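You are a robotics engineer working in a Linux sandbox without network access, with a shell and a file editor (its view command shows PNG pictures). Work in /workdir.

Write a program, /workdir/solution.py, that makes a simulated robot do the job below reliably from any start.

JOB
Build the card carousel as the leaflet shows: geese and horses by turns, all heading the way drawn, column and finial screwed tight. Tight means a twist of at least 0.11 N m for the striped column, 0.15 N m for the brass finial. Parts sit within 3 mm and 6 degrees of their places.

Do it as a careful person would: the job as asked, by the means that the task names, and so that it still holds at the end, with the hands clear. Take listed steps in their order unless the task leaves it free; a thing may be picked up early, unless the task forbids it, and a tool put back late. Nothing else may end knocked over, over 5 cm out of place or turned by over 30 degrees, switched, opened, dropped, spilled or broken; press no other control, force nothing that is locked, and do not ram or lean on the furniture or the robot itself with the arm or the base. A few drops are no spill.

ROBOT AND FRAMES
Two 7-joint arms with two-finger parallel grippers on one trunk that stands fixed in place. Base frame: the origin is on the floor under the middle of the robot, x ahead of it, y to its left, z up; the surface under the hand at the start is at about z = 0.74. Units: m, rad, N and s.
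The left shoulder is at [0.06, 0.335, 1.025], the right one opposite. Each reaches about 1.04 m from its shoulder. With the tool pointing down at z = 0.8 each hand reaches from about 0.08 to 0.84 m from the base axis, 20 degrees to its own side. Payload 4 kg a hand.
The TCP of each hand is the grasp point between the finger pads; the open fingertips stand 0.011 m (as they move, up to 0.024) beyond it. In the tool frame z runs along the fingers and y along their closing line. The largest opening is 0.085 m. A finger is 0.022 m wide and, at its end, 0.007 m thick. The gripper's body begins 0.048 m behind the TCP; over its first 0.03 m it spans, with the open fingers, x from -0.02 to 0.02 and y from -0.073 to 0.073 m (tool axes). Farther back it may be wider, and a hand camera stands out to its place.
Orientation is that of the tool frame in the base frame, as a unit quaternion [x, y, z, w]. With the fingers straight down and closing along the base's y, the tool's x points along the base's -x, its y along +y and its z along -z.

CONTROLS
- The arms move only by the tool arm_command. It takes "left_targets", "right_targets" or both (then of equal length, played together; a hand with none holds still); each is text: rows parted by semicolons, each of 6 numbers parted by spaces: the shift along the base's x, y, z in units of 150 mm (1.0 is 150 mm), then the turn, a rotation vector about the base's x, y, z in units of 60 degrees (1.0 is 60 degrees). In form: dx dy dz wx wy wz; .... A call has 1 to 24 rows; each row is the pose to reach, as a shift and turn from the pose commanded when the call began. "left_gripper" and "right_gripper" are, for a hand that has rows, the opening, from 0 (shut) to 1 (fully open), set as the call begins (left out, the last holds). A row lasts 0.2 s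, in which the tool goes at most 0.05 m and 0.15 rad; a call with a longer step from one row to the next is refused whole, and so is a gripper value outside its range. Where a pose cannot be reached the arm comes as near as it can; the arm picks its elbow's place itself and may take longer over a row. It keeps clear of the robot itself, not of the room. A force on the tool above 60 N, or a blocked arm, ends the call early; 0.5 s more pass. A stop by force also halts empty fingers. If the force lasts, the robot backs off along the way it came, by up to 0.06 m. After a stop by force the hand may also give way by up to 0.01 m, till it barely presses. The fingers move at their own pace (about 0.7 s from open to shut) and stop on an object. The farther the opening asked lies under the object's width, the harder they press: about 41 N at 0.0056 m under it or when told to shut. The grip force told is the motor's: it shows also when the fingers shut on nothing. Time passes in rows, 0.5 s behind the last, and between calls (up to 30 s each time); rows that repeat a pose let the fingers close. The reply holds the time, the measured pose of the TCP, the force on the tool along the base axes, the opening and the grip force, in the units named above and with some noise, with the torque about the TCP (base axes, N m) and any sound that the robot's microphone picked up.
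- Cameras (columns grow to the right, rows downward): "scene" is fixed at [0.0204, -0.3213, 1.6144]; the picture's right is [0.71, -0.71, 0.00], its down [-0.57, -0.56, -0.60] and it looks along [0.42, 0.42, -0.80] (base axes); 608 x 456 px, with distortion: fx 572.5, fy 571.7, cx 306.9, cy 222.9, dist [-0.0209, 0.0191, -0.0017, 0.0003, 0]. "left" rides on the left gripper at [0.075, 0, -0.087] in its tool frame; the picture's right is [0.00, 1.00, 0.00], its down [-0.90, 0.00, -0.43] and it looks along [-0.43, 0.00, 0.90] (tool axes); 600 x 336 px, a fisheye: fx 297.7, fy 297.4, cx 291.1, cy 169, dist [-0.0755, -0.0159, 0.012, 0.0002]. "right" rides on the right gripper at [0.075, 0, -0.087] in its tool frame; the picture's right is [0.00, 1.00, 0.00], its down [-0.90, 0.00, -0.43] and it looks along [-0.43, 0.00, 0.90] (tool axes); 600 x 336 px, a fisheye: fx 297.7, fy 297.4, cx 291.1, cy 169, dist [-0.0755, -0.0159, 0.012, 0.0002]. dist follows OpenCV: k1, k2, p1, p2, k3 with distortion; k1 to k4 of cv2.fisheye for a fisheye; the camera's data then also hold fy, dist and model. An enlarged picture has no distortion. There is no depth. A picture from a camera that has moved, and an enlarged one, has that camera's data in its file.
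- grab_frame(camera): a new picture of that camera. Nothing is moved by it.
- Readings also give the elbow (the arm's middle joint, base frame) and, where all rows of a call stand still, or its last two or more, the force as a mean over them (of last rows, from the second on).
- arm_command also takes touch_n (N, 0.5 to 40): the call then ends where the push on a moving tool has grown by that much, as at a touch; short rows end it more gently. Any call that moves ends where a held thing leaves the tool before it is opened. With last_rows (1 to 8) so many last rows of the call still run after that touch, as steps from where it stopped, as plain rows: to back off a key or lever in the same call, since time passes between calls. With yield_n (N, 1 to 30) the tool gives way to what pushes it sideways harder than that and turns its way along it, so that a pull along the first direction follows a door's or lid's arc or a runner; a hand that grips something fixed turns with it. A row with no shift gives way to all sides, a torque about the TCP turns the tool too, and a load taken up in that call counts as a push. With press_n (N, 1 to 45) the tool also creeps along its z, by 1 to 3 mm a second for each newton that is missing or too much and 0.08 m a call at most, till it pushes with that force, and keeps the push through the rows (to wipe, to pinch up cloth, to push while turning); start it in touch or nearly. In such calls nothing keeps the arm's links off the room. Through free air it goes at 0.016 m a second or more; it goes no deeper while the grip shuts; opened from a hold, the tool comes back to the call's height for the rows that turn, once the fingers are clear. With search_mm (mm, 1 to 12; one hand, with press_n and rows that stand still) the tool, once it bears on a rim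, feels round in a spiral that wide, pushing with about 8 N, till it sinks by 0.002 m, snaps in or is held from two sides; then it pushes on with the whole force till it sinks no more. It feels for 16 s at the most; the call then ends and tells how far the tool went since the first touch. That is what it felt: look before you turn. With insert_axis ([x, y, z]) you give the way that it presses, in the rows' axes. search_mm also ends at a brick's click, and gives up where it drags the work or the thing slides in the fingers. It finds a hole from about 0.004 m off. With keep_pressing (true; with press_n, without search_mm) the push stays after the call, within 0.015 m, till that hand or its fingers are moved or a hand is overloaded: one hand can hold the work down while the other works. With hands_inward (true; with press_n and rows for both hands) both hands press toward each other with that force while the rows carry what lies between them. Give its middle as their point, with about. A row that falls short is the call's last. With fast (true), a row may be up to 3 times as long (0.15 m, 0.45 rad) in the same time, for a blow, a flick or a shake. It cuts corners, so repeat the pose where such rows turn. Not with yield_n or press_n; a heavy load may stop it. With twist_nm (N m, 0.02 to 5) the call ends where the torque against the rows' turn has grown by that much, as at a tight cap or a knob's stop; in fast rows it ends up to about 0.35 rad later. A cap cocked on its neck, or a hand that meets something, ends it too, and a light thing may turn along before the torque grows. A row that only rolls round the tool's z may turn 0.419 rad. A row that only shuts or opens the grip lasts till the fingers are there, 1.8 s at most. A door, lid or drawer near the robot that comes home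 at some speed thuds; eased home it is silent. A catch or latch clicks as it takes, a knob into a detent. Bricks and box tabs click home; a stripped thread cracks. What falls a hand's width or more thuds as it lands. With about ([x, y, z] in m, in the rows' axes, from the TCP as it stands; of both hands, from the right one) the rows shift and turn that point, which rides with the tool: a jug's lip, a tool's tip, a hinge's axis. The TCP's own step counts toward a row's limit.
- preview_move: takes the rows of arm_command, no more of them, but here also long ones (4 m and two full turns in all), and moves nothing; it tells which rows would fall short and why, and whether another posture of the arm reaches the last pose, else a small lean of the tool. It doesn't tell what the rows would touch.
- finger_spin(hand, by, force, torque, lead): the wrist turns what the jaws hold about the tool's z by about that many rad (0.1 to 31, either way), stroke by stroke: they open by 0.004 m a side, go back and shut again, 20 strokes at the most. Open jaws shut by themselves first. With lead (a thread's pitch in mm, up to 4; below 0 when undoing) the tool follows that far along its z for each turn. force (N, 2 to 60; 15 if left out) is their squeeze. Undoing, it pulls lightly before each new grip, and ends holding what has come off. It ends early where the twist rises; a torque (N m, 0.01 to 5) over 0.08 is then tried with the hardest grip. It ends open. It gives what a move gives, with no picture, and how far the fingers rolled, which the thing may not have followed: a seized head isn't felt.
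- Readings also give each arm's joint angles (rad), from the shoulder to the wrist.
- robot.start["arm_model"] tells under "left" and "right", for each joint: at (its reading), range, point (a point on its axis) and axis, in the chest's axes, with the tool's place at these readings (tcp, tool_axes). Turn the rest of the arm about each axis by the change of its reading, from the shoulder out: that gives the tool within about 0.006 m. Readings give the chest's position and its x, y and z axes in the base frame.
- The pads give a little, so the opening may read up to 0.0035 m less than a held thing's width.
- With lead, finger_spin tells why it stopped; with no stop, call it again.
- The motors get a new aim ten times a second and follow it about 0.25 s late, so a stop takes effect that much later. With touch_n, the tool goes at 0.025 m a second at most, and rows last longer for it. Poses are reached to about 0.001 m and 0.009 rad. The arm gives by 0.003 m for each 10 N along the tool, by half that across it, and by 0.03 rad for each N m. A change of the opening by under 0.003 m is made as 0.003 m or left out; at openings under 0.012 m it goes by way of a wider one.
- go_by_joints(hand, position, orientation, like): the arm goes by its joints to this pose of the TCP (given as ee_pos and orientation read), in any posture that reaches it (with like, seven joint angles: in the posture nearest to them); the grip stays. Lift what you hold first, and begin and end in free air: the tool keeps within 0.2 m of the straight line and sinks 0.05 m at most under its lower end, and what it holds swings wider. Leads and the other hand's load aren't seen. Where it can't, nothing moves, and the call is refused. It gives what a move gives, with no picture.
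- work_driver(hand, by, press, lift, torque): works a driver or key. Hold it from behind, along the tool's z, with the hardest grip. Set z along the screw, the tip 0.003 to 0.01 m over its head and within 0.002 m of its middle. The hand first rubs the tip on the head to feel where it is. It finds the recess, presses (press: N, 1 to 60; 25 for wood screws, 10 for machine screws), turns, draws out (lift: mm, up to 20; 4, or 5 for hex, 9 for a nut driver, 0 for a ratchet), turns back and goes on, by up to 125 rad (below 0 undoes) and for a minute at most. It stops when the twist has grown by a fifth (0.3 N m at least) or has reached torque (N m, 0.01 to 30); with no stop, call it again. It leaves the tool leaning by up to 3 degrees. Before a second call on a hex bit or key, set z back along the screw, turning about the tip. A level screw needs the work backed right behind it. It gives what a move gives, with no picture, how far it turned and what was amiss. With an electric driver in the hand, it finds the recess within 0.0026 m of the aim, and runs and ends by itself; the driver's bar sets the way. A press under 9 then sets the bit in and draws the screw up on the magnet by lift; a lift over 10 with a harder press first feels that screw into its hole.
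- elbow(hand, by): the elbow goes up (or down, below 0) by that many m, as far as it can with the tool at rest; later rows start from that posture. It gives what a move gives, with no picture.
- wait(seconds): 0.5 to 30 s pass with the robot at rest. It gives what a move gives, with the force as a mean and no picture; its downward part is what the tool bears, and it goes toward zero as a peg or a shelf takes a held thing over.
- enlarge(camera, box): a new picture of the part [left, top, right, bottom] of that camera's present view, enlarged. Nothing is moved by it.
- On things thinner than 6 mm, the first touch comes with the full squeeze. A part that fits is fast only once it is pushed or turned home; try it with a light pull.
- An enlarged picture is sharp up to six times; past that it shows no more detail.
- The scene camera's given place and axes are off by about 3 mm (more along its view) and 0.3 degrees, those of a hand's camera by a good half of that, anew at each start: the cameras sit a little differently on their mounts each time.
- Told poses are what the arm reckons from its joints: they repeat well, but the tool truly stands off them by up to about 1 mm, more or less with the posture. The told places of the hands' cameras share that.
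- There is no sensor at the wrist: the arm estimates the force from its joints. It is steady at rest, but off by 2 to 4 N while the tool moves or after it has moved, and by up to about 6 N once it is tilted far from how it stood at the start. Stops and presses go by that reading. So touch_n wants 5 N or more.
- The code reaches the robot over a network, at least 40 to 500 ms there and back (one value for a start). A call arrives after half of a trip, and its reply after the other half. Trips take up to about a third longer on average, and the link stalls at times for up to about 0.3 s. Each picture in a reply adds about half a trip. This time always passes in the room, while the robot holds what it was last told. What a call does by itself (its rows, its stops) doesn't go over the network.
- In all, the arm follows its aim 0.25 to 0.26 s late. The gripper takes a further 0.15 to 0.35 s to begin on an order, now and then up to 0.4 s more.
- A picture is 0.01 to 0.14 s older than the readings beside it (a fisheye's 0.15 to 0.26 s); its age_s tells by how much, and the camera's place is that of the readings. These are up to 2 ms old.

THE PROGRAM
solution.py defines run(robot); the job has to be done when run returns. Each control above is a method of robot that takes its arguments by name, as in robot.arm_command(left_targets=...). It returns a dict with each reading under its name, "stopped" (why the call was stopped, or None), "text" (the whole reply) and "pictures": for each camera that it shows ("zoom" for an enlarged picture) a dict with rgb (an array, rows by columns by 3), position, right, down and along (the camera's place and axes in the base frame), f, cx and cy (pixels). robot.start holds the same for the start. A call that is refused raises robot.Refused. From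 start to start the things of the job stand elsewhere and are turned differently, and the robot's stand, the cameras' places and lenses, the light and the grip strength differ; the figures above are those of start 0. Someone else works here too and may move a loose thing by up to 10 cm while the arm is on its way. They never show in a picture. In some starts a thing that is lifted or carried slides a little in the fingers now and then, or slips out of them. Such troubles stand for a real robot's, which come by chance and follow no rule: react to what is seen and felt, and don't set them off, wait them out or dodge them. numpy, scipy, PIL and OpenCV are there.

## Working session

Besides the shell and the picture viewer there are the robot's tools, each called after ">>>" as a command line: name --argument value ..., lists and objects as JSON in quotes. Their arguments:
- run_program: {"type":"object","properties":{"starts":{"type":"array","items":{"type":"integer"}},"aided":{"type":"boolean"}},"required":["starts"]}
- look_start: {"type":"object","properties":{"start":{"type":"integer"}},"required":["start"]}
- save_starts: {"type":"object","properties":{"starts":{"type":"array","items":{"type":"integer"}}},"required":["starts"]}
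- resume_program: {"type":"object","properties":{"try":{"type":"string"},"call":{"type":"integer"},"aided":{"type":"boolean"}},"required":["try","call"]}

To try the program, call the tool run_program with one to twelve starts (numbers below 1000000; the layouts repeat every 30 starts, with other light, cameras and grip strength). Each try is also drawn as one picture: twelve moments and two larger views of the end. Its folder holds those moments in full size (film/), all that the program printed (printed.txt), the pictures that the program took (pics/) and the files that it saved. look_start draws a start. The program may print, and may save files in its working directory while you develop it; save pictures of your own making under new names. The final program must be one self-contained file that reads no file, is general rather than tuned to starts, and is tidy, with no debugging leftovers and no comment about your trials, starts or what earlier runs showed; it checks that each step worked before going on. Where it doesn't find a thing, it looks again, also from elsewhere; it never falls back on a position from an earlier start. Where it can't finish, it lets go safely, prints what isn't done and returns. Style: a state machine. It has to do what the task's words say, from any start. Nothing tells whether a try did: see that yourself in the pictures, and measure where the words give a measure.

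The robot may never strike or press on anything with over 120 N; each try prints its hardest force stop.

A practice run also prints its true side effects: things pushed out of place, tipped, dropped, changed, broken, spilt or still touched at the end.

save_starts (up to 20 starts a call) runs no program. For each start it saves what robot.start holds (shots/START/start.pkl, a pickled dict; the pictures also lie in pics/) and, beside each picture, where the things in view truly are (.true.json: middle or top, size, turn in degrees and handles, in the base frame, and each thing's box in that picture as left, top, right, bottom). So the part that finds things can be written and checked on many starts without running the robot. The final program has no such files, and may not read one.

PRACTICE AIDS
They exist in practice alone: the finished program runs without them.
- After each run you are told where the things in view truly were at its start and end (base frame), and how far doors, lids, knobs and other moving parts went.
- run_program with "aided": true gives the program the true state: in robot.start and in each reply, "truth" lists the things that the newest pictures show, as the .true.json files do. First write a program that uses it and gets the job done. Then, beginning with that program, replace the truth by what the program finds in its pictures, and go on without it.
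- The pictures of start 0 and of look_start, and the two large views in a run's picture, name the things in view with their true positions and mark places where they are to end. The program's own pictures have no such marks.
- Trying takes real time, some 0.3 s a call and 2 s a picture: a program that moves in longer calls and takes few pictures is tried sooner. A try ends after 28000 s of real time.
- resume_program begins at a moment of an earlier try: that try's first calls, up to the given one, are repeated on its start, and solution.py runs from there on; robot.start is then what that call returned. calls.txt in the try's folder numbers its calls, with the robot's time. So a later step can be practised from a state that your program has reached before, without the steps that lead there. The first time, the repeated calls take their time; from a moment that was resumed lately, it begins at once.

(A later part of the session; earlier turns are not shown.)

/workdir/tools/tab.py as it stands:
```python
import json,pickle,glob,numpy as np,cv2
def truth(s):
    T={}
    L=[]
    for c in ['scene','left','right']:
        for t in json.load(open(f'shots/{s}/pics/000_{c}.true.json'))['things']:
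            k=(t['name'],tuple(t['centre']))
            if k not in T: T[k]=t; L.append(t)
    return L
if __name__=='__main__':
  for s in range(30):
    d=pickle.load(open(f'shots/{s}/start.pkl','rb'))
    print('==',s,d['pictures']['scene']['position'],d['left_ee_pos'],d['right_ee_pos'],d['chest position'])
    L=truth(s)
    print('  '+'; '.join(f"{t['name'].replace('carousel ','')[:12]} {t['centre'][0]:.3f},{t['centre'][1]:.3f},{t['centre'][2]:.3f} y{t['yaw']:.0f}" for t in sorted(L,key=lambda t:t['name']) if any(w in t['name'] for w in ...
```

View /workdir/out/sheet0.png

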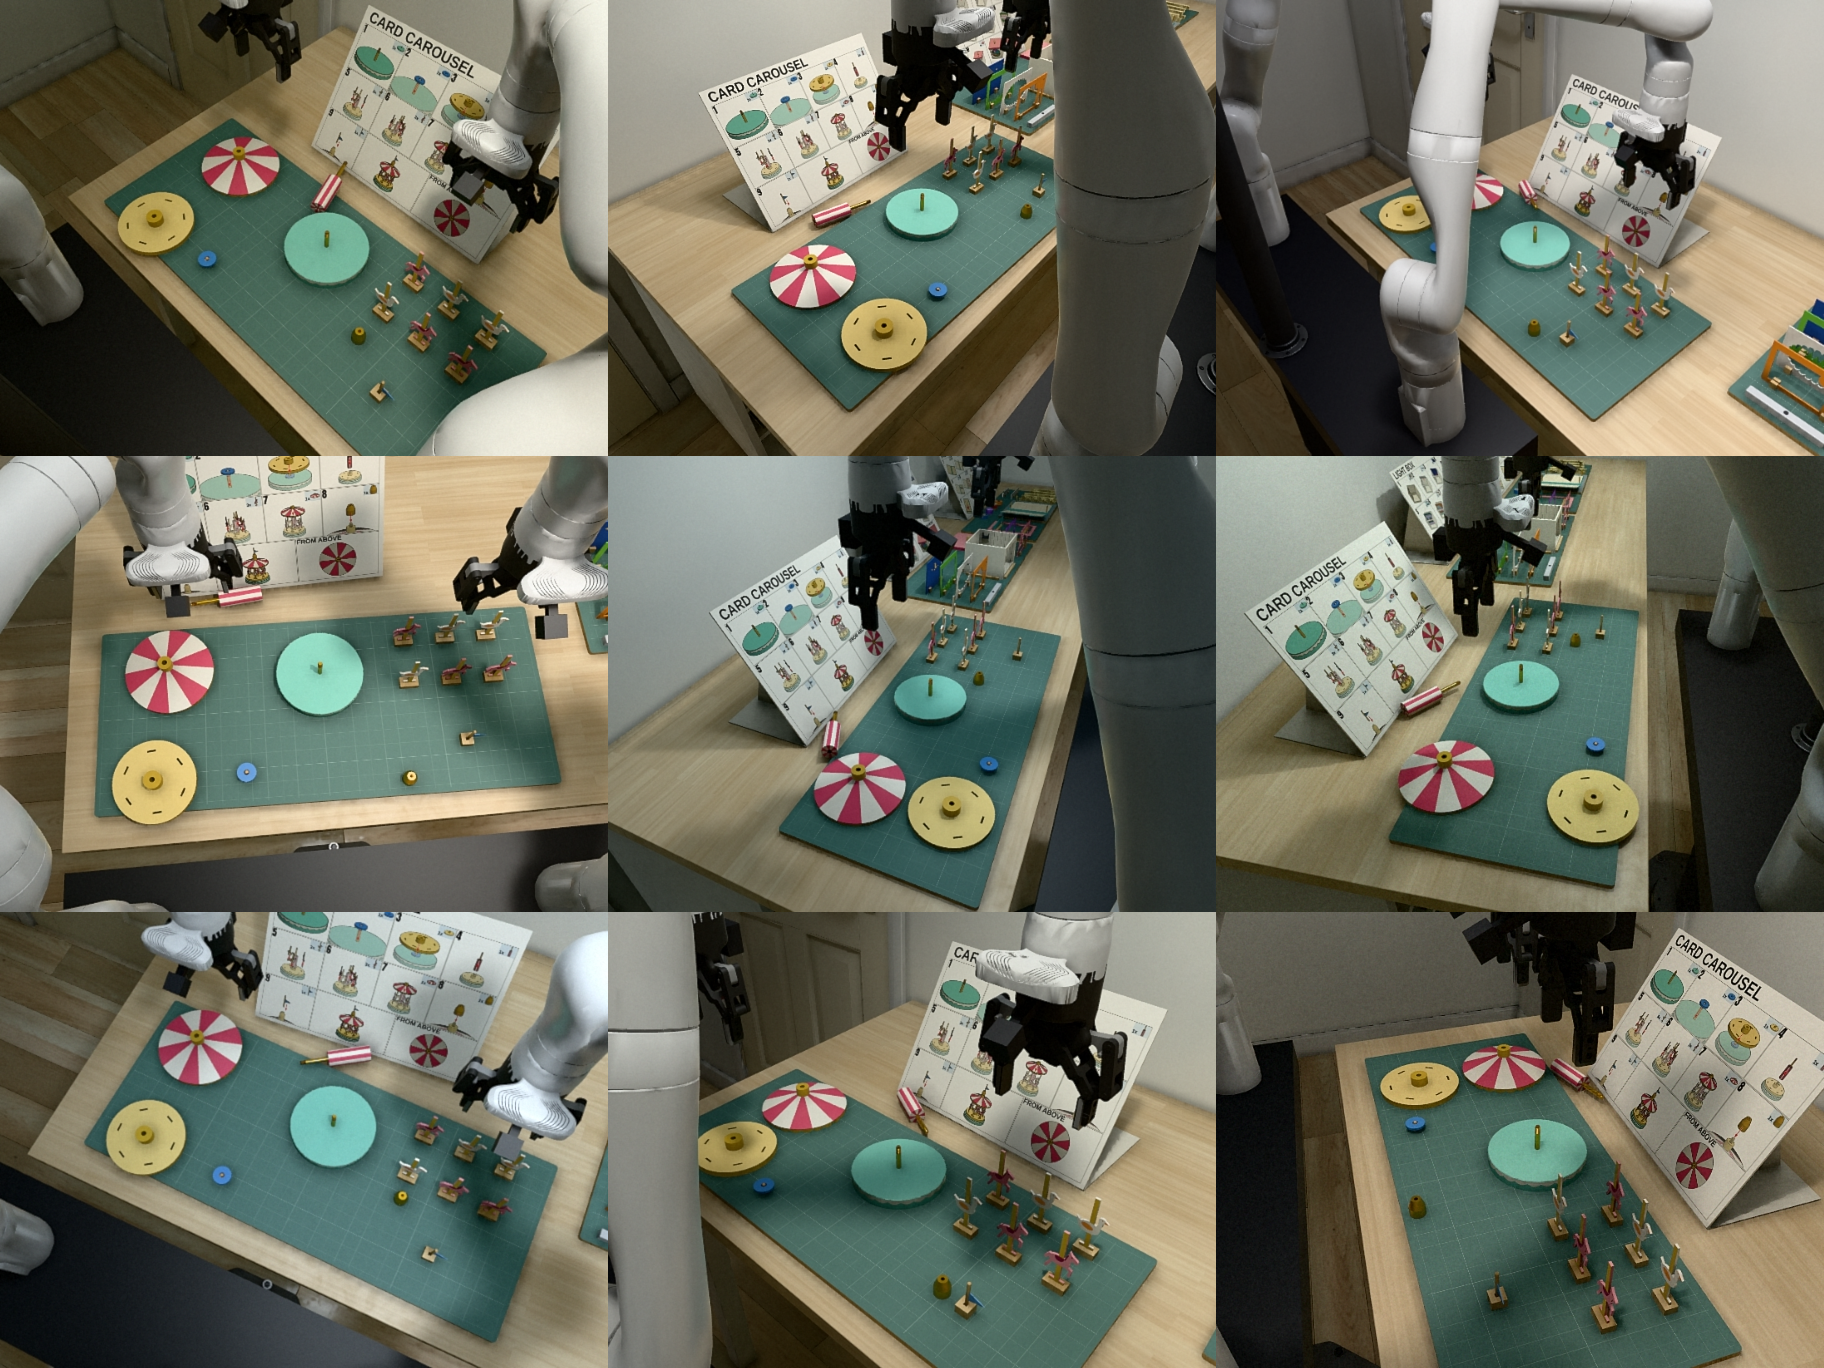

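```bash
cd /workdir; python3 - <<'E'
import sys; sys.path.insert(0,'tools')
from tab import *
for s in range(30):
    L=truth(s)
    g=lambda n:[t for t in L if n in t['name']]
    b=g('carousel base')[0]
    a=np.radians(b['yaw']+90); R=np.array([[np.cos(a),np.sin(a)],[-np.sin(a),np.cos(a)]])
    o=np.array(g('carousel base')[0]['centre'][:2])
    def rel(n):
        t=g(n)
        if not t: return '-'
        t=t[0]; p=R@(np.array(t['centre'][:2])-o)
        return f"{p[0]*1000:4.0f},{p[1]*1000:4.0f} y{t['yaw']-b['yaw']:4.0f}"
    c=g('striped column')[0]
    print(f"{s:2d} B{o[0]:.3f},{o[1]:6.3f} {b['yaw']+90:2.0f} |deck",rel('deck'),'|can',rel('canopy'),'|w',rel('washer')[:9],'|fin',rel('finial')[:9],'|flag',rel('pennant')[:9],'|col',rel('column'),c['tilt'],c['centre'][2],'|lf',rel('carousel leaflet'))
E
cat > solution.py <<'E'
import numpy as np, cv2
def run(robot):
    r=robot.arm_command(right_targets="0 -0.3 0 0 0 0;0 -0.6 0 0 0 0;0 -0.9 0 0 0 0;0 -1.2 0 0 0 0;0 -1.2 0 0 0 0",left_targets="0 0.3 0 0 0 0;0 0.6 0 0 0 0;0 0.9 0 0 0 0;0 0.9 0 0 0 0;0 0.9 0 0 0 0")
    print(r['text']); print(list(r.keys()), list(r['pictures'].keys()))
    for i,box in enumerate([[330,0,530,200],[330,20,430,120],[400,40,500,140],[330,90,430,190],[400,110,500,210],[430,50,530,150],[430,130,530,230]]):
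        r=robot.enlarge(camera='scene',box=box)
        print(r['text'],{k:(v if k!='rgb' else v.shape) for k,v in r['pictures']['zoom'].items()})
E
```

```text
 0 B0.456, 0.062  0 |deck -179, 269 y 266 |can   27, 265 y   0 |w -165, 135 |fin  -87,-155 |flag -136,-253 |col  115,  94 y 110 90 0.764 |lf  269,  -1 y   0
 1 B0.547, 0.034 -2 |deck -162, 262 y 201 |can   26, 265 y   0 |w -166, 134 |fin -156,-160 |flag -134,-254 |col  129, 108 y -14 90 0.755 |lf -
 2 B0.473,-0.122 -1 |deck -141, 286 y -89 |can   27, 266 y   0 |w -164, 136 |fin -165,-181 |flag -136,-252 |col  113, 143 y 103 82 0.764 |lf  252,  -4 y   1
 3 B0.461, 0.021 -1 |deck -169, 289 y  66 |can   26, 266 y   0 |w -165, 135 |fin -195,-134 |flag -136,-252 |col  163, 161 y  97 90 0.755 |lf  281,  80 y   3
 4 B0.461,-0.117  1 |deck -135, 255 y   0 |can   27, 266 y   0 |w -165, 135 |fin  -75,-108 |flag -134,-253 |col  144, 163 y  99 96 0.756 |lf -
 5 B0.499,-0.036 -2 |deck -176, 264 y -69 |can   65, 256 y  97 |w -166, 134 |fin  -82,-193 |flag -134,-253 |col  164,  66 y 236 90 0.755 |lf  303,  27 y  -3
 6 B0.466,-0.059 -1 |deck -161, 291 y  36 |can   39, 293 y 268 |w -165, 135 |fin  -67,-160 |flag -136,-252 |col  127,  54 y 160 94 0.757 |lf  263,  34 y   5
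 7 B0.555,-0.130  0 |deck -135, 255 y   0 |can   27, 265 y   0 |w -165, 135 |fin -132,-199 |flag -135,-253 |col  148,  96 y  60 90 0.755 |lf -
 8 B0.523,-0.057  1 |deck -135, 255 y   0 |can   28, 266 y   0 |w -165, 136 |fin -198, -60 |flag -135,-252 |col  143, 177 y  17 90 0.755 |lf  269,  -1 y   0
 9 B0.469, 0.021  2 |deck -135, 255 y   0 |can   27, 264 y   0 |w -164, 135 |fin -195,-171 |flag -134,-253 |col  129,  37 y  58 90 0.755 |lf  270,  -0 y   0
10 B0.563,-0.078 -4 |deck -137, 254 y   0 |can   26, 265 y   0 |w -166, 134 |fin -143,-187 |flag -133,-254 |col  115, 101 y 103 90 0.764 |lf  270,   2 y   0
11 B0.498,-0.065 -2 |deck -171, 271 y 205 |can   55, 276 y -84 |w -167, 134 |fin -168,-122 |flag -133,-253 |col  199, 122 y 256 90 0.755 |lf -
12 B0.542, 0.017  0 |deck -186, 272 y  17 |can   28, 264 y   0 |w -164, 135 |fin -187, -77 |flag -135,-253 |col  161, 108 y 242 90 0.755 |lf  320, -26 y   8
13 B0.467,-0.120  0 |deck -178, 259 y -71 |can   28, 265 y   0 |w -165, 136 |fin -142, -42 |flag -136,-252 |col   40, 135 y   0 0 0.814 |lf  290,   0 y   2
14 B0.592, 0.019  0 |deck -176, 284 y  43 |can   50, 281 y  20 |w -166, 134 |fin  -89,-174 |flag -133,-253 |col   39, 136 y   0 0 0.814 |lf -
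15 B0.504,-0.024  2 |deck -134, 256 y   0 |can   28, 265 y   0 |w -164, 136 |fin  -68,-198 |flag -136,-252 |col  204,  -0 y 252 90 0.755 |lf  313, -50 y -11
16 B0.503,-0.030  1 |deck -173, 270 y -64 |can   28, 265 y   0 |w -165, 135 |fin -199, -91 |flag -135,-253 |col  135, 209 y -10 90 0.755 |lf  320, -16 y   5
17 B0.453,-0.088  2 |deck -184, 272 y -54 |can   45, 294 y 217 |w -165, 136 |fin -166, -80 |flag -135,-252 |col  193,  48 y 236 90 0.755 |lf  313,   4 y  -8
18 B0.431, 0.073  0 |deck -127, 283 y  83 |can   52, 261 y   0 |w -164, 135 |fin  -70,-114 |flag -135,-253 |col  128, 148 y 187 95 0.762 |lf  270,  -1 y   0
19 B0.603,-0.098  1 |deck -191, 280 y 226 |can   62, 290 y 101 |w -166, 134 |fin -113,-119 |flag -132,-254 |col   39, 135 y   0 0 0.814 |lf -
20 B0.498, 0.025  0 |deck -135, 256 y   0 |can   59, 260 y 102 |w -165, 136 |fin -184, -58 |flag -135,-252 |col  144, 140 y 127 90 0.755 |lf  287, 122 y   3
21 B0.505,-0.041 -2 |deck -177, 255 y 108 |can   28, 265 y   0 |w -164, 135 |fin -100,-186 |flag -135,-252 |col  129,  92 y 240 90 0.755 |lf  271,   5 y  -2
22 B0.503, 0.054 -1 |deck -186, 258 y 100 |can   27, 265 y   0 |w -164, 134 |fin  -70,-177 |flag -134,-253 |col  131, 194 y  -6 90 0.755 |lf -
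23 B0.499,-0.030  1 |deck -182, 243 y 177 |can   26, 266 y   0 |w -166, 134 |fin -107,-123 |flag -132,-254 |col  167,  97 y  73 90 0.755 |lf  299,  35 y  -6
24 B0.514,-0.046 -2 |deck -137, 254 y   0 |can   25, 265 y   0 |w -167, 134 |fin -134,-103 |flag -133,-254 |col  127, 132 y 234 90 0.755 |lf  271,  16 y  -1
25 B0.578,-0.094  1 |deck -136, 254 y   0 |can   27, 265 y   0 |w -165, 135 |fin -152,-163 |flag -134,-254 |col   40, 134 y   0 0 0.814 |lf -
26 B0.624,-0.079 -1 |deck -136, 254 y   0 |can   25, 264 y   0 |w -166, 133 |fin -177,-139 |flag -134,-254 |col  108, 146 y  91 89 0.764 |lf -
27 B0.507, 0.015  1 |deck -184, 272 y 108 |can   74, 268 y  83 |w -164, 137 |fin -110,-128 |flag -137,-252 |col  172,  36 y -76 90 0.755 |lf  301,  11 y  -3
28 B0.545, 0.009  0 |deck -172, 291 y  80 |can   27, 265 y   0 |w -165, 135 |fin -141, -36 |flag -135,-253 |col  195, 126 y 266 90 0.755 |lf -
29 B0.447,-0.073  2 |deck -135, 255 y   0 |can   39, 254 y 179 |w -165, 135 |fin  -87,-154 |flag -136,-252 |col   40, 135 y   0 0 0.814 |lf -
```

View /workdir/out/sheet1.png

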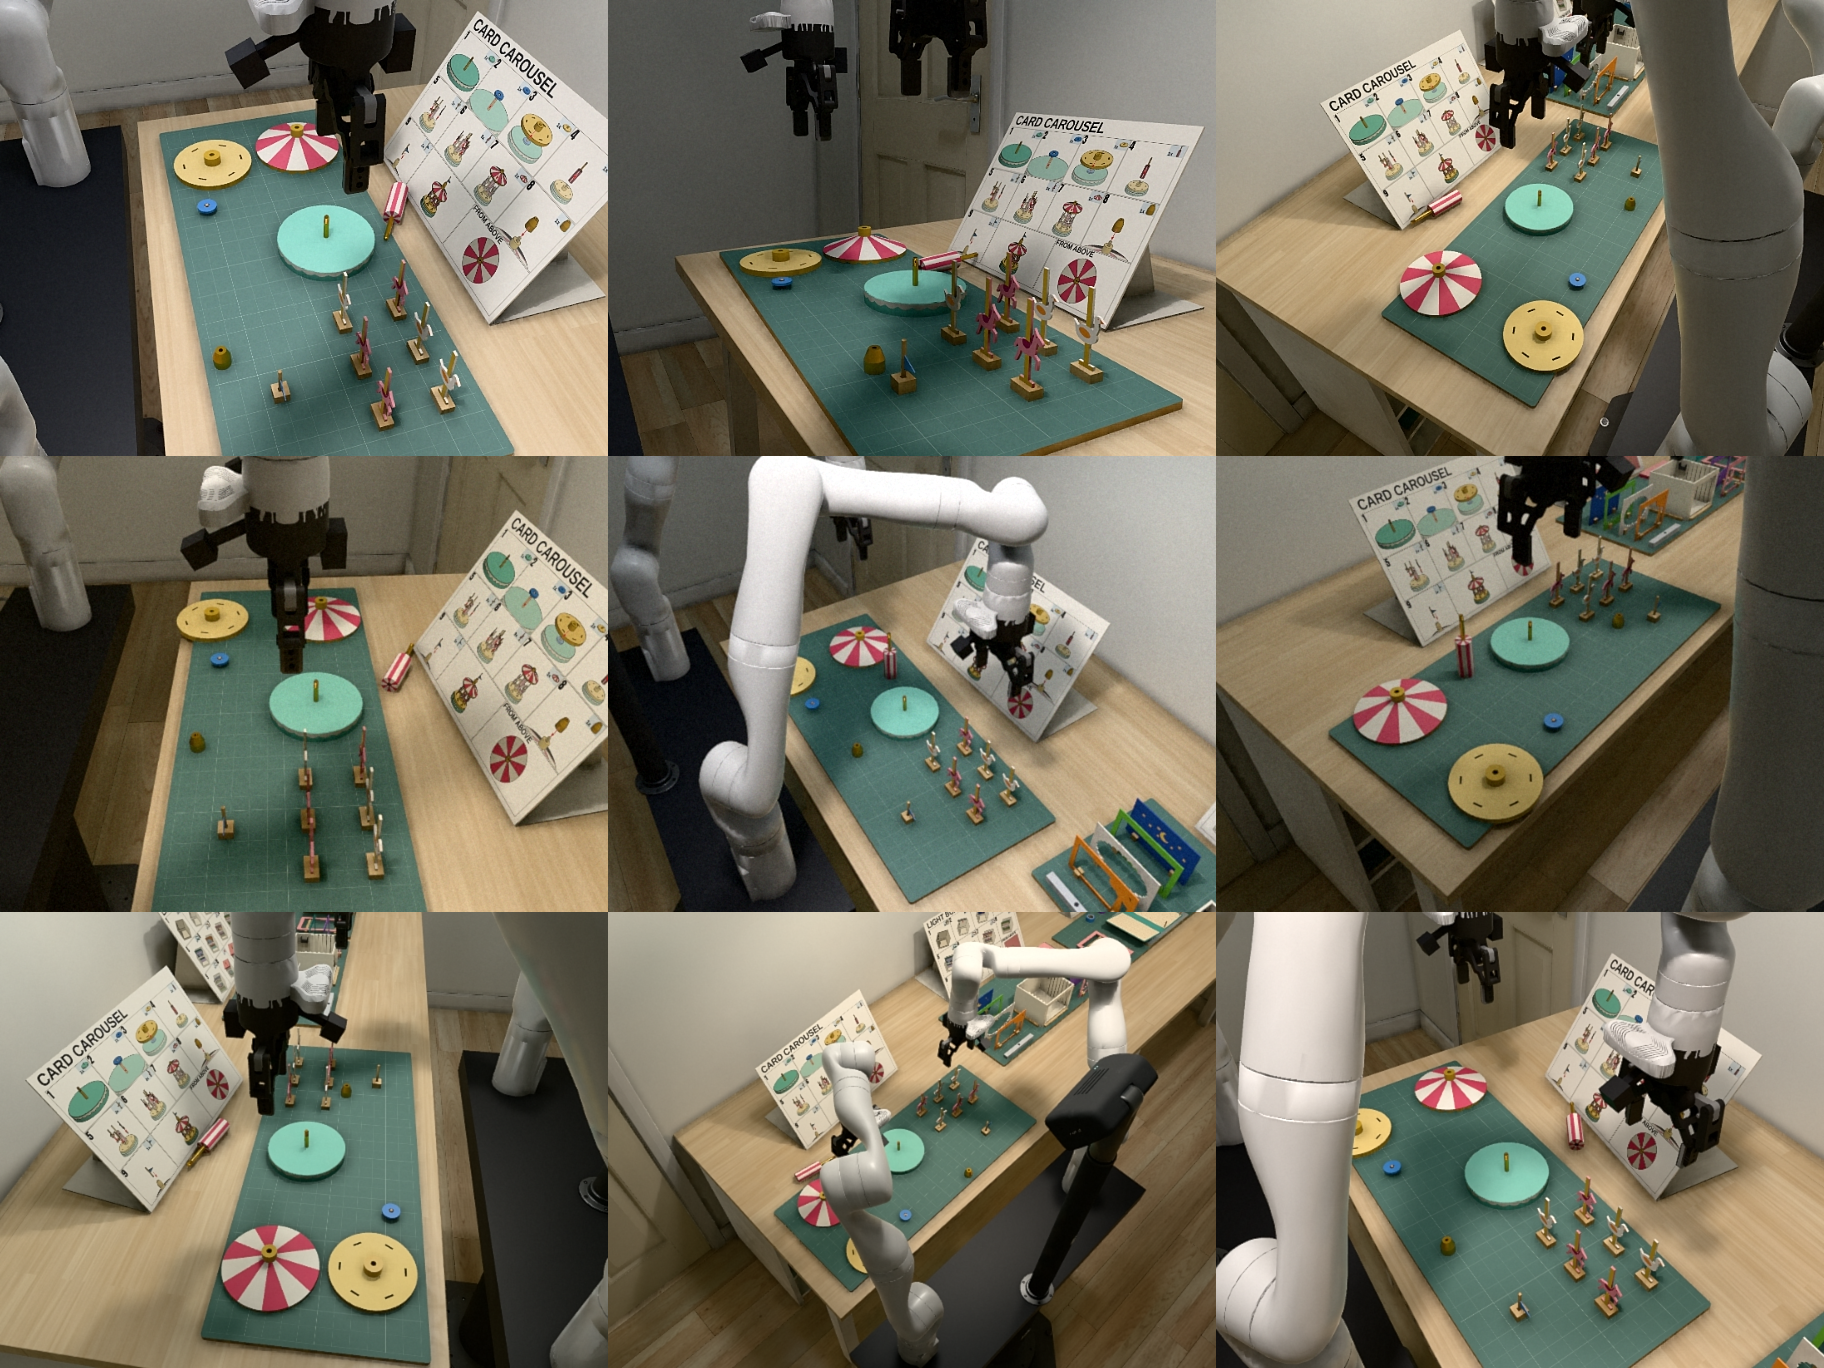

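```bash
cd /workdir; cat > solution.py <<'E'
import numpy as np, cv2, os, time
from scipy.spatial.transform import Rotation as Rot
def pose(r,h): return np.array(r[h+'_ee_pos']),Rot.from_quat(r[h+'_orientation'])
class A:
    def __init__(s,robot): s.robot=robot; s.r=robot.start
    def move(s,h,p,R,**k):
        while True:
            p0,R0=pose(s.r,h); d=np.array(p)-p0; w=(R*R0.inv()).as_rotvec()
            n=int(max(np.linalg.norm(d)/0.04,np.linalg.norm(w)/0.13))+1
            m=min(n,23)
            rows=[np.r_[d*i/n/0.15,w*i/n/np.radians(60)] for i in range(1,m+1)]
            rows.append(rows[-1])
            s.r=s.robot.arm_command(**{h+'_targets':';'.join(' '.join('%.5f'%v for v in r) for r in rows)},**k)
            if m==n or s.r['stopped']: break
        return s.r
DOWN=Rot.from_quat([0,1,0,0])
def save(n,p): cv2.imwrite(n+'.png',p['rgb'][...,::-1])
def run(robot):
    print(os.getcwd(), os.listdir('.'))
    a=A(robot)
    r=a.move('right',[0.45,-0.35,1.1],DOWN)
    print(r['text']); print(list(r.keys()), list(r['pictures'].keys()))
    r=a.move('left',[0.53,0.06,1.0],Rot.from_euler('y',-30,degrees=True)*DOWN)
    print(r['text'])
    r=robot.grab_frame(camera='left'); print(r['text'],list(r.keys())); save('lf',r['pictures']['left'])
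    for i,box in enumerate([[100,0,500,300],[100,0,300,150],[300,0,500,150],[100,100,300,250],[300,100,500,250]]):
        r=robot.enlarge(camera='left',box=box)
        print(r['text'],{k:(v if k!='rgb' else v.shape) for k,v in r['pictures']['zoom'].items()})
        save('z%d'%i,r['pictures']['zoom'])
E
```

```text
(no output)
```

>>> run_program --starts '[0]'

```text
start 0: the program ran to its end; ended at 5 s after 8 calls; force stops 0; side effects: none; picture: runs/004_start0/film.png
truly, at the start (base frame, m): carousel base middle [0.456, 0.062, 0.78], turned -90.0 degrees; plastic washer middle [0.291, 0.197, 0.759], turned -90.0 degrees; carousel deck middle [0.277, 0.331, 0.762], turned 176.0 degrees; carousel goose middle [0.43, -0.093, 0.801], turned -90.0 degrees; carousel horse middle [0.43, -0.169, 0.801], turned -90.0 degrees; carousel goose middle [0.51, -0.244, 0.801], turned -90.0 degrees; carousel horse middle [0.51, -0.094, 0.801], turned -90.0 degrees; carousel goose middle [0.51, -0.169, 0.801], turned -90.0 degrees; carousel horse middle [0.43, -0.244, 0.801], turned -90.0 degrees; striped canopy middle [0.483, 0.327, 0.773], turned -90.0 degrees; pennant flag middle [0.32, -0.191, 0.777], turned -90.0 degrees; striped column middle [0.571, 0.156, 0.764], turned 20.0 degrees; brass finial middle [0.369, -0.093, 0.762], turned 41.0 degrees; carousel leaflet middle [0.725, 0.061, 0.873], turned -90.0 degrees; carousel project board middle [0.401, 0.062, 0.751], turned -90.0 degrees; scalloped mount middle [0.574, -0.515, 0.799], turned -90.0 degrees
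truly, at the end (base frame, m): carousel base middle [0.456, 0.062, 0.78], turned -90.0 degrees; plastic washer middle [0.291, 0.197, 0.759], turned -90.0 degrees; carousel deck middle [0.277, 0.331, 0.762], turned 176.0 degrees; carousel goose middle [0.43, -0.093, 0.801], turned -90.0 degrees; carousel horse middle [0.43, -0.169, 0.801], turned -90.0 degrees; carousel goose middle [0.51, -0.244, 0.801], turned -90.0 degrees; carousel horse middle [0.51, -0.094, 0.801], turned -90.0 degrees; carousel goose middle [0.51, -0.169, 0.801], turned -90.0 degrees; carousel horse middle [0.43, -0.244, 0.801], turned -90.0 degrees; striped canopy middle [0.483, 0.327, 0.773], turned -90.0 degrees; pennant flag middle [0.32, -0.191, 0.777], turned -90.0 degrees; striped column middle [0.571, 0.156, 0.764], turned 20.0 degrees; brass finial middle [0.369, -0.093, 0.762], turned 41.0 degrees; carousel leaflet middle [0.725, 0.061, 0.873], turned -90.0 degrees; carousel project board middle [0.401, 0.062, 0.751], turned -90.0 degrees; tree layer middle [0.526, -0.515, 0.799], turned -90.0 degrees
right_width', 'right_grasp_force', 'right_joint angles', 'right_elbow', "right joints allow a turn about the tool's z of", 'chest position', 'chest axes', 'pictures'] []
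t: 3.8
left_ee_pos: [0.5303, 0.0604, 1.0005]
left_orientation: [0.0, 0.966, 0.0, 0.26]
left_ft_force: [0.3, 0.1, -1.1]
left_ft_torque: [0.04, -0.17, 0.15]
left_width: 0.0851
left_grasp_force: 0.0
left_joint angles: [0.541, 0.353, -0.222, 1.733, 0.635, 0.756, 2.005]
left_elbow: [0.186, 0.2608, 1.4201]
right_ee_pos: [0.4502, -0.3503, 1.0997]
right_orientation: [0.0, 1.0, 0.0, 0.0]
right_ft_force: [-0.6, 1.0, 1.2]
right_ft_torque: [0.01, -0.02, 0.01]
right_width: 0.0851
right_grasp_force: 0.0
right_joint angles: [-0.557, 0.243, -0.654, 1.461, 0.147, 1.487, 3.046]
right_elbow: [0.1389, -0.3869, 1.434]
left joints allow a turn about the tool's z of: [1.222, -6.283]
chest position: [-0.0, 0.0, 1.0247]
chest axes: [[1.0, -0.0001, 0.0], [0.0001, 1.0, 0.0], [0.0, 0.0, 1.0]]
taken ['stopped', 'text', 'taken', 'pictures']
0.94 times; it has an f, cx and cy of its own {'position': array([0.4215, 0.0605, 1.0389]), 'right': array([1.8e-03, 1.0e+00, 3.0e-04]), 'down': array([ 0.5641, -0.0012,  0.8258]), 'along': array([ 0.8258, -0.0013, -0.5641]), 'f': 281.1, 'cx': 276.1, 'cy': 339.8, 'age_s': 0.197, 'rgb': (600, 600, 3)}
1.98 times; it has an f, cx and cy of its own {'position': array([0.4214, 0.0604, 1.0389]), 'right': array([2.1e-03, 1.0e+00, 4.0e-04]), 'down': array([ 0.5641, -0.0015,  0.8258]), 'along': array([ 0.8258, -0.0015, -0.5641]), 'f': 589.9, 'cx': 579.3, 'cy': 575.3, 'age_s': 0.19, 'rgb': (600, 600, 3)}
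1.80 times; it has an f, cx and cy of its own {'position': array([0.4214, 0.0604, 1.0389]), 'right': array([2.2e-03, 1.0e+00, 4.0e-04]), 'down': array([ 0.5641, -0.0016,  0.8258]), 'along': array([ 0.8258, -0.0015, -0.5641]), 'f': 535.0, 'cx': -16.2, 'cy': 566.5, 'age_s': 0.183, 'rgb': (600, 600, 3)}
2.37 times; it has an f, cx and cy of its own {'position': array([0.4214, 0.0605, 1.0389]), 'right': array([2.1e-03, 1.0e+00, 4.0e-04]), 'down': array([ 0.5641, -0.0016,  0.8258]), 'along': array([ 0.8258, -0.0014, -0.5641]), 'f': 704.2, 'cx': 578.1, 'cy': 280.4, 'age_s': 0.2, 'rgb': (600, 600, 3)}
2.20 times; it has an f, cx and cy of its own {'position': array([0.4214, 0.0605, 1.0389]), 'right': array([2.1e-03, 1.0e+00, 5.0e-04]), 'down': array([ 0.5642, -0.0016,  0.8257]), 'along': array([ 0.8257, -0.0014, -0.5642]), 'f': 654.9, 'cx': -19.8, 'cy': 280.7, 'age_s': 0.183, 'rgb': (600, 600, 3)}
```

```bash
cd /workdir; ls -R runs/004_start0; head -30 runs/004_start0/printed.txt; cat runs/004_start0/calls.txt | cut -c1-200
```

```text
runs/004_start0:
calls.txt
film
film.png
lf.png
pics
printed.txt
solution.py
z0.png
z1.png
z2.png
z3.png
z4.png

runs/004_start0/film:
00_0s.png
01_0s.png
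02_0s.png
03_0s.png
04_0s.png
05_0s.png
06_5s.png
07_5s.png
08_5s.png
09_5s.png
10_5s.png
11_5s.png

runs/004_start0/pics:
000_left.json
000_left.png
000_right.json
000_right.png
000_scene.json
000_scene.png
003_left.json
003_left.png
004_zoom.json
004_zoom.png
005_zoom.json
005_zoom.png
006_zoom.json
006_zoom.png
007_zoom.json
007_zoom.png
008_zoom.json
008_zoom.png
/workdir/runs/004_start0 ['.link', 'solution.py', 'printed.txt', 'pics']
t: 2.0
left_ee_pos: [0.4882, 0.2379, 1.0563]
left_orientation: [0.0, 1.0, -0.001, 0.001]
left_ft_force: [-0.1, 0.1, -0.1]
left_ft_torque: [-0.02, -0.01, 0.06]
left_width: 0.0851
left_grasp_force: 0.1
left_joint angles: [-0.089, 0.344, -0.426, 1.438, 0.141, 1.388, 2.8]
left_elbow: [0.199, 0.3481, 1.4219]
right_ee_pos: [0.4499, -0.3507, 1.1]
right_orientation: [0.0, 1.0, 0.0, 0.001]
right_ft_force: [-0.6, 1.0, 1.0]
right_ft_torque: [0.01, 0.02, 0.01]
right_width: 0.0851
right_grasp_force: 0.2
right_joint angles: [-0.559, 0.241, -0.654, 1.463, 0.145, 1.487, 3.049]
right_elbow: [0.1381, -0.3869, 1.4339]
right joints allow a turn about the tool's z of: [6.283, 0.0]
chest position: [-0.0, 0.0, 1.0247]
chest axes: [[1.0, -0.0001, 0.0], [0.0001, 1.0, 0.0], [0.0, 0.0, 1.0]]
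['stopped', 'text', 't', 'left_ee_pos', 'left_orientation', 'left_ft_force', 'left_ft_torque', 'left_width', 'left_grasp_force', 'left_joint angles', 'left_elbow', 'right_ee_pos', 'right_orientation', 'right_ft_force', 'right_ft_torque', 'right_width', 'right_grasp_force', 'right_joint angles', 'right_elbow', "right joints allow a turn about the tool's z of", 'chest position', 'chest axes', 'pictures'] []
t: 3.8
left_ee_pos: [0.5303, 0.0604, 1.0005]
left_orientation: [0.0, 0.966, 0.0, 0.26]
left_ft_force: [0.3, 0.1, -1.1]
left_ft_torque: [0.04, -0.17, 0.15]
left_width: 0.0851
left_grasp_force: 0.0
left_joint angles: [0.541, 0.353, -0.222, 1.733, 0.635, 0.756, 2.005]
1 2.0 s arm_command
2 3.8 s arm_command
3 3.9 s grab_frame
4 4.0 s enlarge
5 4.2 s enlarge
6 4.3 s enlarge
7 4.5 s enlarge
8 4.7 s enlarge
```

View /workdir/runs/004_start0/film.png

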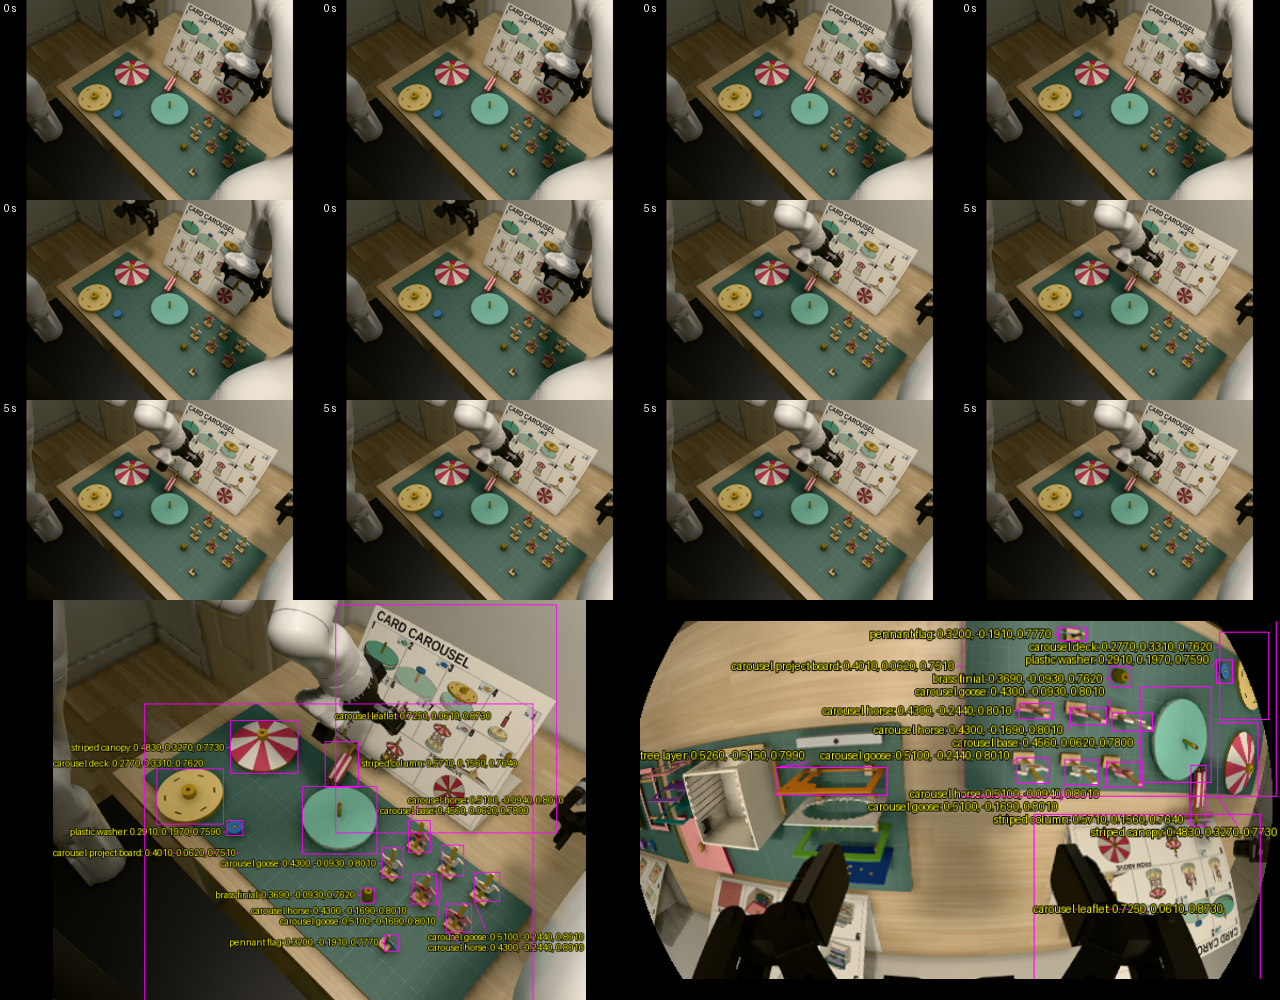

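```bash
cd /workdir/runs/004_start0; python3 -c "
import cv2,numpy as np
z=[cv2.imread(f'z{i}.png')[::-1,::-1] for i in range(5)]
cv2.imwrite('/workdir/out/lf.png',np.vstack([np.hstack([z[4],z[3]]),np.hstack([z[2],z[1]])]))"
```

```text
(no output)
```

View /workdir/out/lf.png

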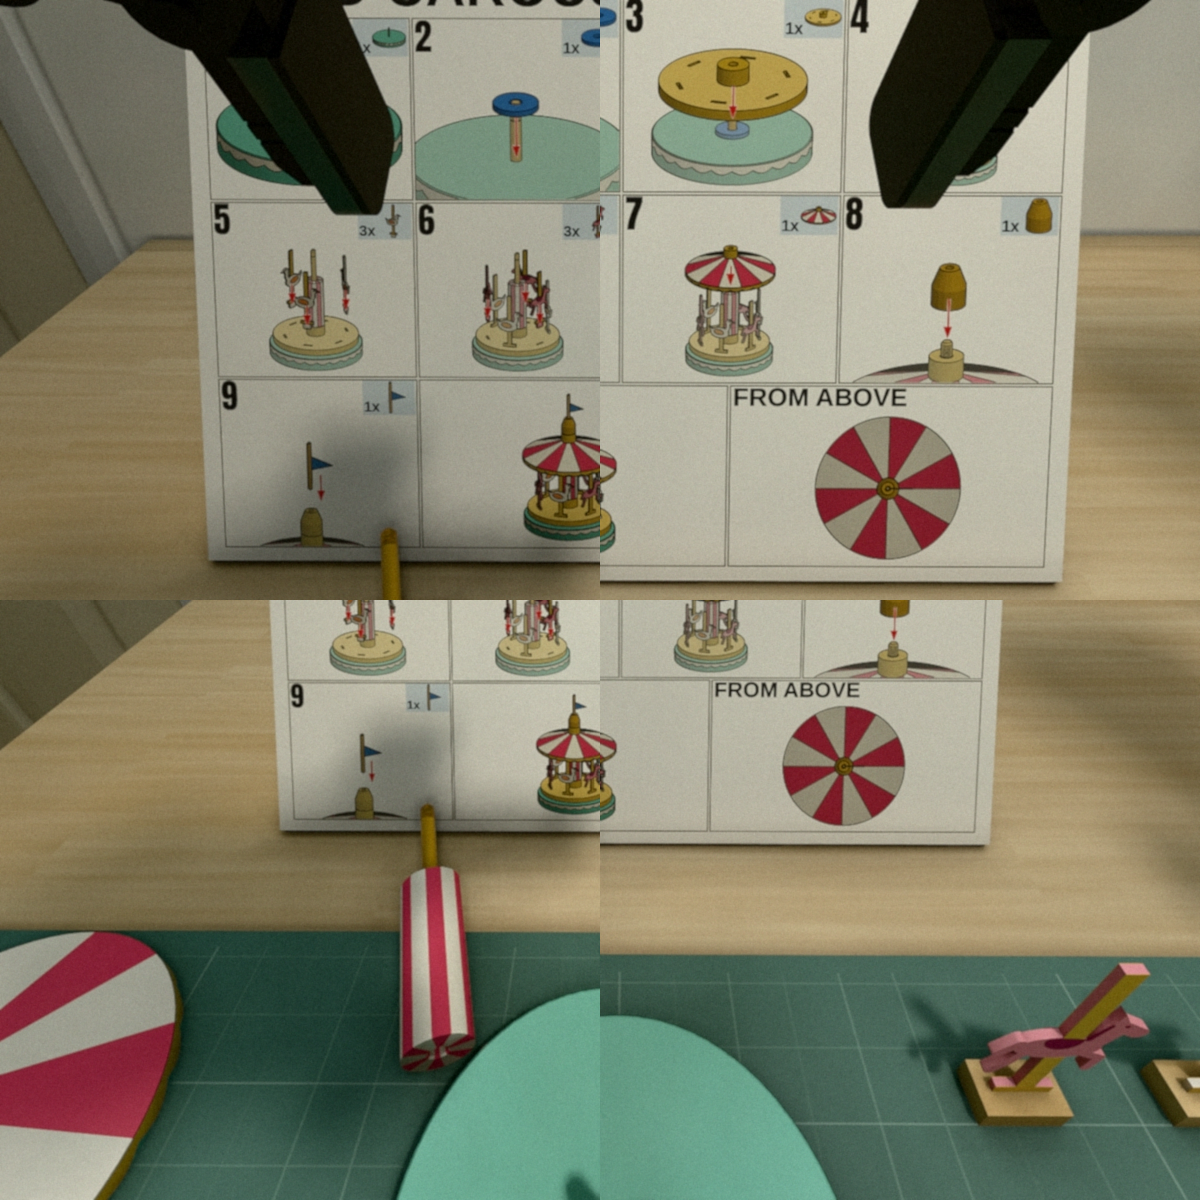

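```bash
cd /workdir; cat > tools/dev.py <<'E'
import numpy as np, cv2, os, time, pickle
from scipy.spatial.transform import Rotation as Rot
def pose(r,h): return np.array(r[h+'_ee_pos']),Rot.from_quat(r[h+'_orientation'])
DOWN=Rot.from_quat([0,1,0,0])
def Rz(d): return Rot.from_euler('z',d,degrees=True)
def Ry(d): return Rot.from_euler('y',d,degrees=True)
def Rx(d): return Rot.from_euler('x',d,degrees=True)
def project(p,X):
    X=np.atleast_2d(X)-p['position']
    c=np.stack([X@p['right'],X@p['down'],X@p['along']],1)
    x=c[:,0]/c[:,2]; y=c[:,1]/c[:,2]
    if p.get('model')=='fisheye':
        r=np.hypot(c[:,0],c[:,1])+1e-12; t=np.arctan2(r,c[:,2]); k=p['dist']
        td=t*(1+k[0]*t**2+k[1]*t**4+k[2]*t**6+k[3]*t**8); x=c[:,0]/r*td; y=c[:,1]/r*td
    elif 'dist' in p:
        k=p['dist']; r2=x*x+y*y; g=1+k[0]*r2+k[1]*r2*r2+k[4]*r2**3
        x,y=x*g+2*k[2]*x*y+k[3]*(r2+2*x*x),y*g+k[2]*(r2+2*y*y)+2*k[3]*x*y
    return np.stack([p['f']*x+p['cx'],p.get('fy',p['f'])*y+p['cy']],1)
class A:
    def __init__(s,robot): s.robot=robot; s.r=robot.start
    def move(s,h,p,R,**k):
        while True:
            p0,R0=pose(s.r,h); d=np.array(p)-p0; w=(R*R0.inv()).as_rotvec()
            n=int(max(np.linalg.norm(d)/0.04,np.linalg.norm(w)/0.13))+1
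            m=min(n,23)
            rows=[np.r_[d*i/n/0.15,w*i/n/np.radians(60)] for i in range(1,m+1)]
            rows.append(rows[-1])
            s.r=s.robot.arm_command(**{h+'_targets':';'.join(' '.join('%.5f'%v for v in r) for r in rows)},**k)
            if m==n or s.r['stopped']: break
        p0,R0=pose(s.r,h)
        if s.r['stopped'] or np.linalg.norm(p0-p)>0.003: print('move',h,p,p0,s.r['stopped'])
        return s.r
    def zoom(s,cam,X,half,name):
        p=s.robot.grab_frame(camera=cam)['pictures'][cam]
        if np.ndim(X)==1: X=[X]; name=[name]
        for x,n in zip(X,name):
            u,v=project(p,x)[0]; H,W=p['rgb'].shape[:2]
            u=np.clip(u,half,W-half); v=np.clip(v,half,H-half)
            r=s.robot.enlarge(camera=cam,box=[int(u-half),int(v-half),int(u+half),int(v+half)])
            z=r['pictures']['zoom']; save(n,z)
        return z
def save(n,p):
    cv2.imwrite(n+'.png',p['rgb'][...,::-1]); pickle.dump(p,open(n+'.pkl','wb'))
E
cat > solution.py <<'E'
import sys; sys.path.insert(0,'/workdir/tools')
from dev import *
def run(robot):
    a=A(robot)
    r=a.move('right',[0.45,-0.35,1.1],DOWN)
    r=a.move('left',[0.60,0.06,1.08],Ry(-30)*DOWN)
    p=robot.grab_frame(camera='left')['pictures']['left']; save('lf',p)
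    def L(u,v): # leaflet coordinates: u to the right, v up
        return np.array([0.635+v*0.165,0.061+0.21-u*0.42,0.74+v*0.265])
    a.zoom('left',[L(0.86,0.75),L(0.13,0.45),L(0.38,0.45),L(0.62,0.45)],45,['p4','p5','p6','p7'])
    r=a.move('left',[0.58,0.13,0.95],Ry(-30)*DOWN)
    a.zoom('left',[L(0.13,0.45),L(0.38,0.45),L(0.38,0.17),L(0.13,0.17)],60,['q5','q6','qf','q9'])
E
```

```text
(no output)
```

>>> run_program --starts '[0]'

```text
start 0: the program ran to its end; ended at 8 s after 14 calls; force stops 0; side effects: none; picture: runs/005_start0/film.png
truly, at the start (base frame, m): carousel base middle [0.456, 0.062, 0.78], turned -90.0 degrees; plastic washer middle [0.291, 0.197, 0.759], turned -90.0 degrees; carousel deck middle [0.277, 0.331, 0.762], turned 176.0 degrees; carousel goose middle [0.43, -0.093, 0.801], turned -90.0 degrees; carousel horse middle [0.43, -0.169, 0.801], turned -90.0 degrees; carousel goose middle [0.51, -0.244, 0.801], turned -90.0 degrees; carousel horse middle [0.51, -0.094, 0.801], turned -90.0 degrees; carousel goose middle [0.51, -0.169, 0.801], turned -90.0 degrees; carousel horse middle [0.43, -0.244, 0.801], turned -90.0 degrees; striped canopy middle [0.483, 0.327, 0.773], turned -90.0 degrees; pennant flag middle [0.32, -0.191, 0.777], turned -90.0 degrees; striped column middle [0.571, 0.156, 0.764], turned 20.0 degrees; brass finial middle [0.369, -0.093, 0.762], turned 41.0 degrees; carousel leaflet middle [0.725, 0.061, 0.873], turned -90.0 degrees; carousel project board middle [0.401, 0.062, 0.751], turned -90.0 degrees; scalloped mount middle [0.574, -0.515, 0.799], turned -90.0 degrees
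truly, at the end (base frame, m): carousel base middle [0.456, 0.062, 0.78], turned -90.0 degrees; plastic washer middle [0.291, 0.197, 0.759], turned -90.0 degrees; carousel deck middle [0.277, 0.331, 0.762], turned 176.0 degrees; carousel goose middle [0.43, -0.093, 0.801], turned -90.0 degrees; carousel horse middle [0.43, -0.169, 0.801], turned -90.0 degrees; carousel goose middle [0.51, -0.244, 0.801], turned -90.0 degrees; carousel horse middle [0.51, -0.094, 0.801], turned -90.0 degrees; carousel goose middle [0.51, -0.169, 0.801], turned -90.0 degrees; carousel horse middle [0.43, -0.244, 0.801], turned -90.0 degrees; striped canopy middle [0.483, 0.327, 0.773], turned -90.0 degrees; pennant flag middle [0.32, -0.191, 0.777], turned -90.0 degrees; striped column middle [0.571, 0.156, 0.764], turned 20.0 degrees; brass finial middle [0.369, -0.093, 0.762], turned 41.0 degrees; carousel leaflet middle [0.725, 0.061, 0.873], turned -90.0 degrees; carousel project board middle [0.401, 0.062, 0.751], turned -90.0 degrees; tree layer middle [0.526, -0.515, 0.799], turned -90.0 degrees
```

```bash
cd /workdir; cat > tools/mont.py <<'E'
import sys,cv2,numpy as np
# mont.py out cols size [flip] files...
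out,cols,size=sys.argv[1],int(sys.argv[2]),int(sys.argv[3]); fs=sys.argv[4:]
flip=fs[0]=='flip'
if flip: fs=fs[1:]
ims=[]
for f in fs:
    im=cv2.imread(f)
    if flip: im=im[::-1,::-1].copy()
    h,w=im.shape[:2]; s=size/w
    im=cv2.resize(im,(size,int(round(h*s))),interpolation=cv2.INTER_AREA if s<1 else cv2.INTER_CUBIC)
    cv2.putText(im,f.split('/')[-1][:-4],(3,12),0,0.45,(0,255,255),1)
    ims.append(im)
H=max(i.shape[0] for i in ims)
ims=[np.pad(i,((0,H-i.shape[0]),(0,0),(0,0))) for i in ims]
while len(ims)%cols: ims.append(ims[0]*0)
cv2.imwrite(out,np.vstack([np.hstack(ims[i:i+cols]) for i in range(0,len(ims),cols)]))
E
cd runs/005_start0; python3 ../../tools/mont.py ../../out/m.png 3 600 flip p4.png p5.png p6.png q5.png q6.png qf.png
```

```text
(no output)
```

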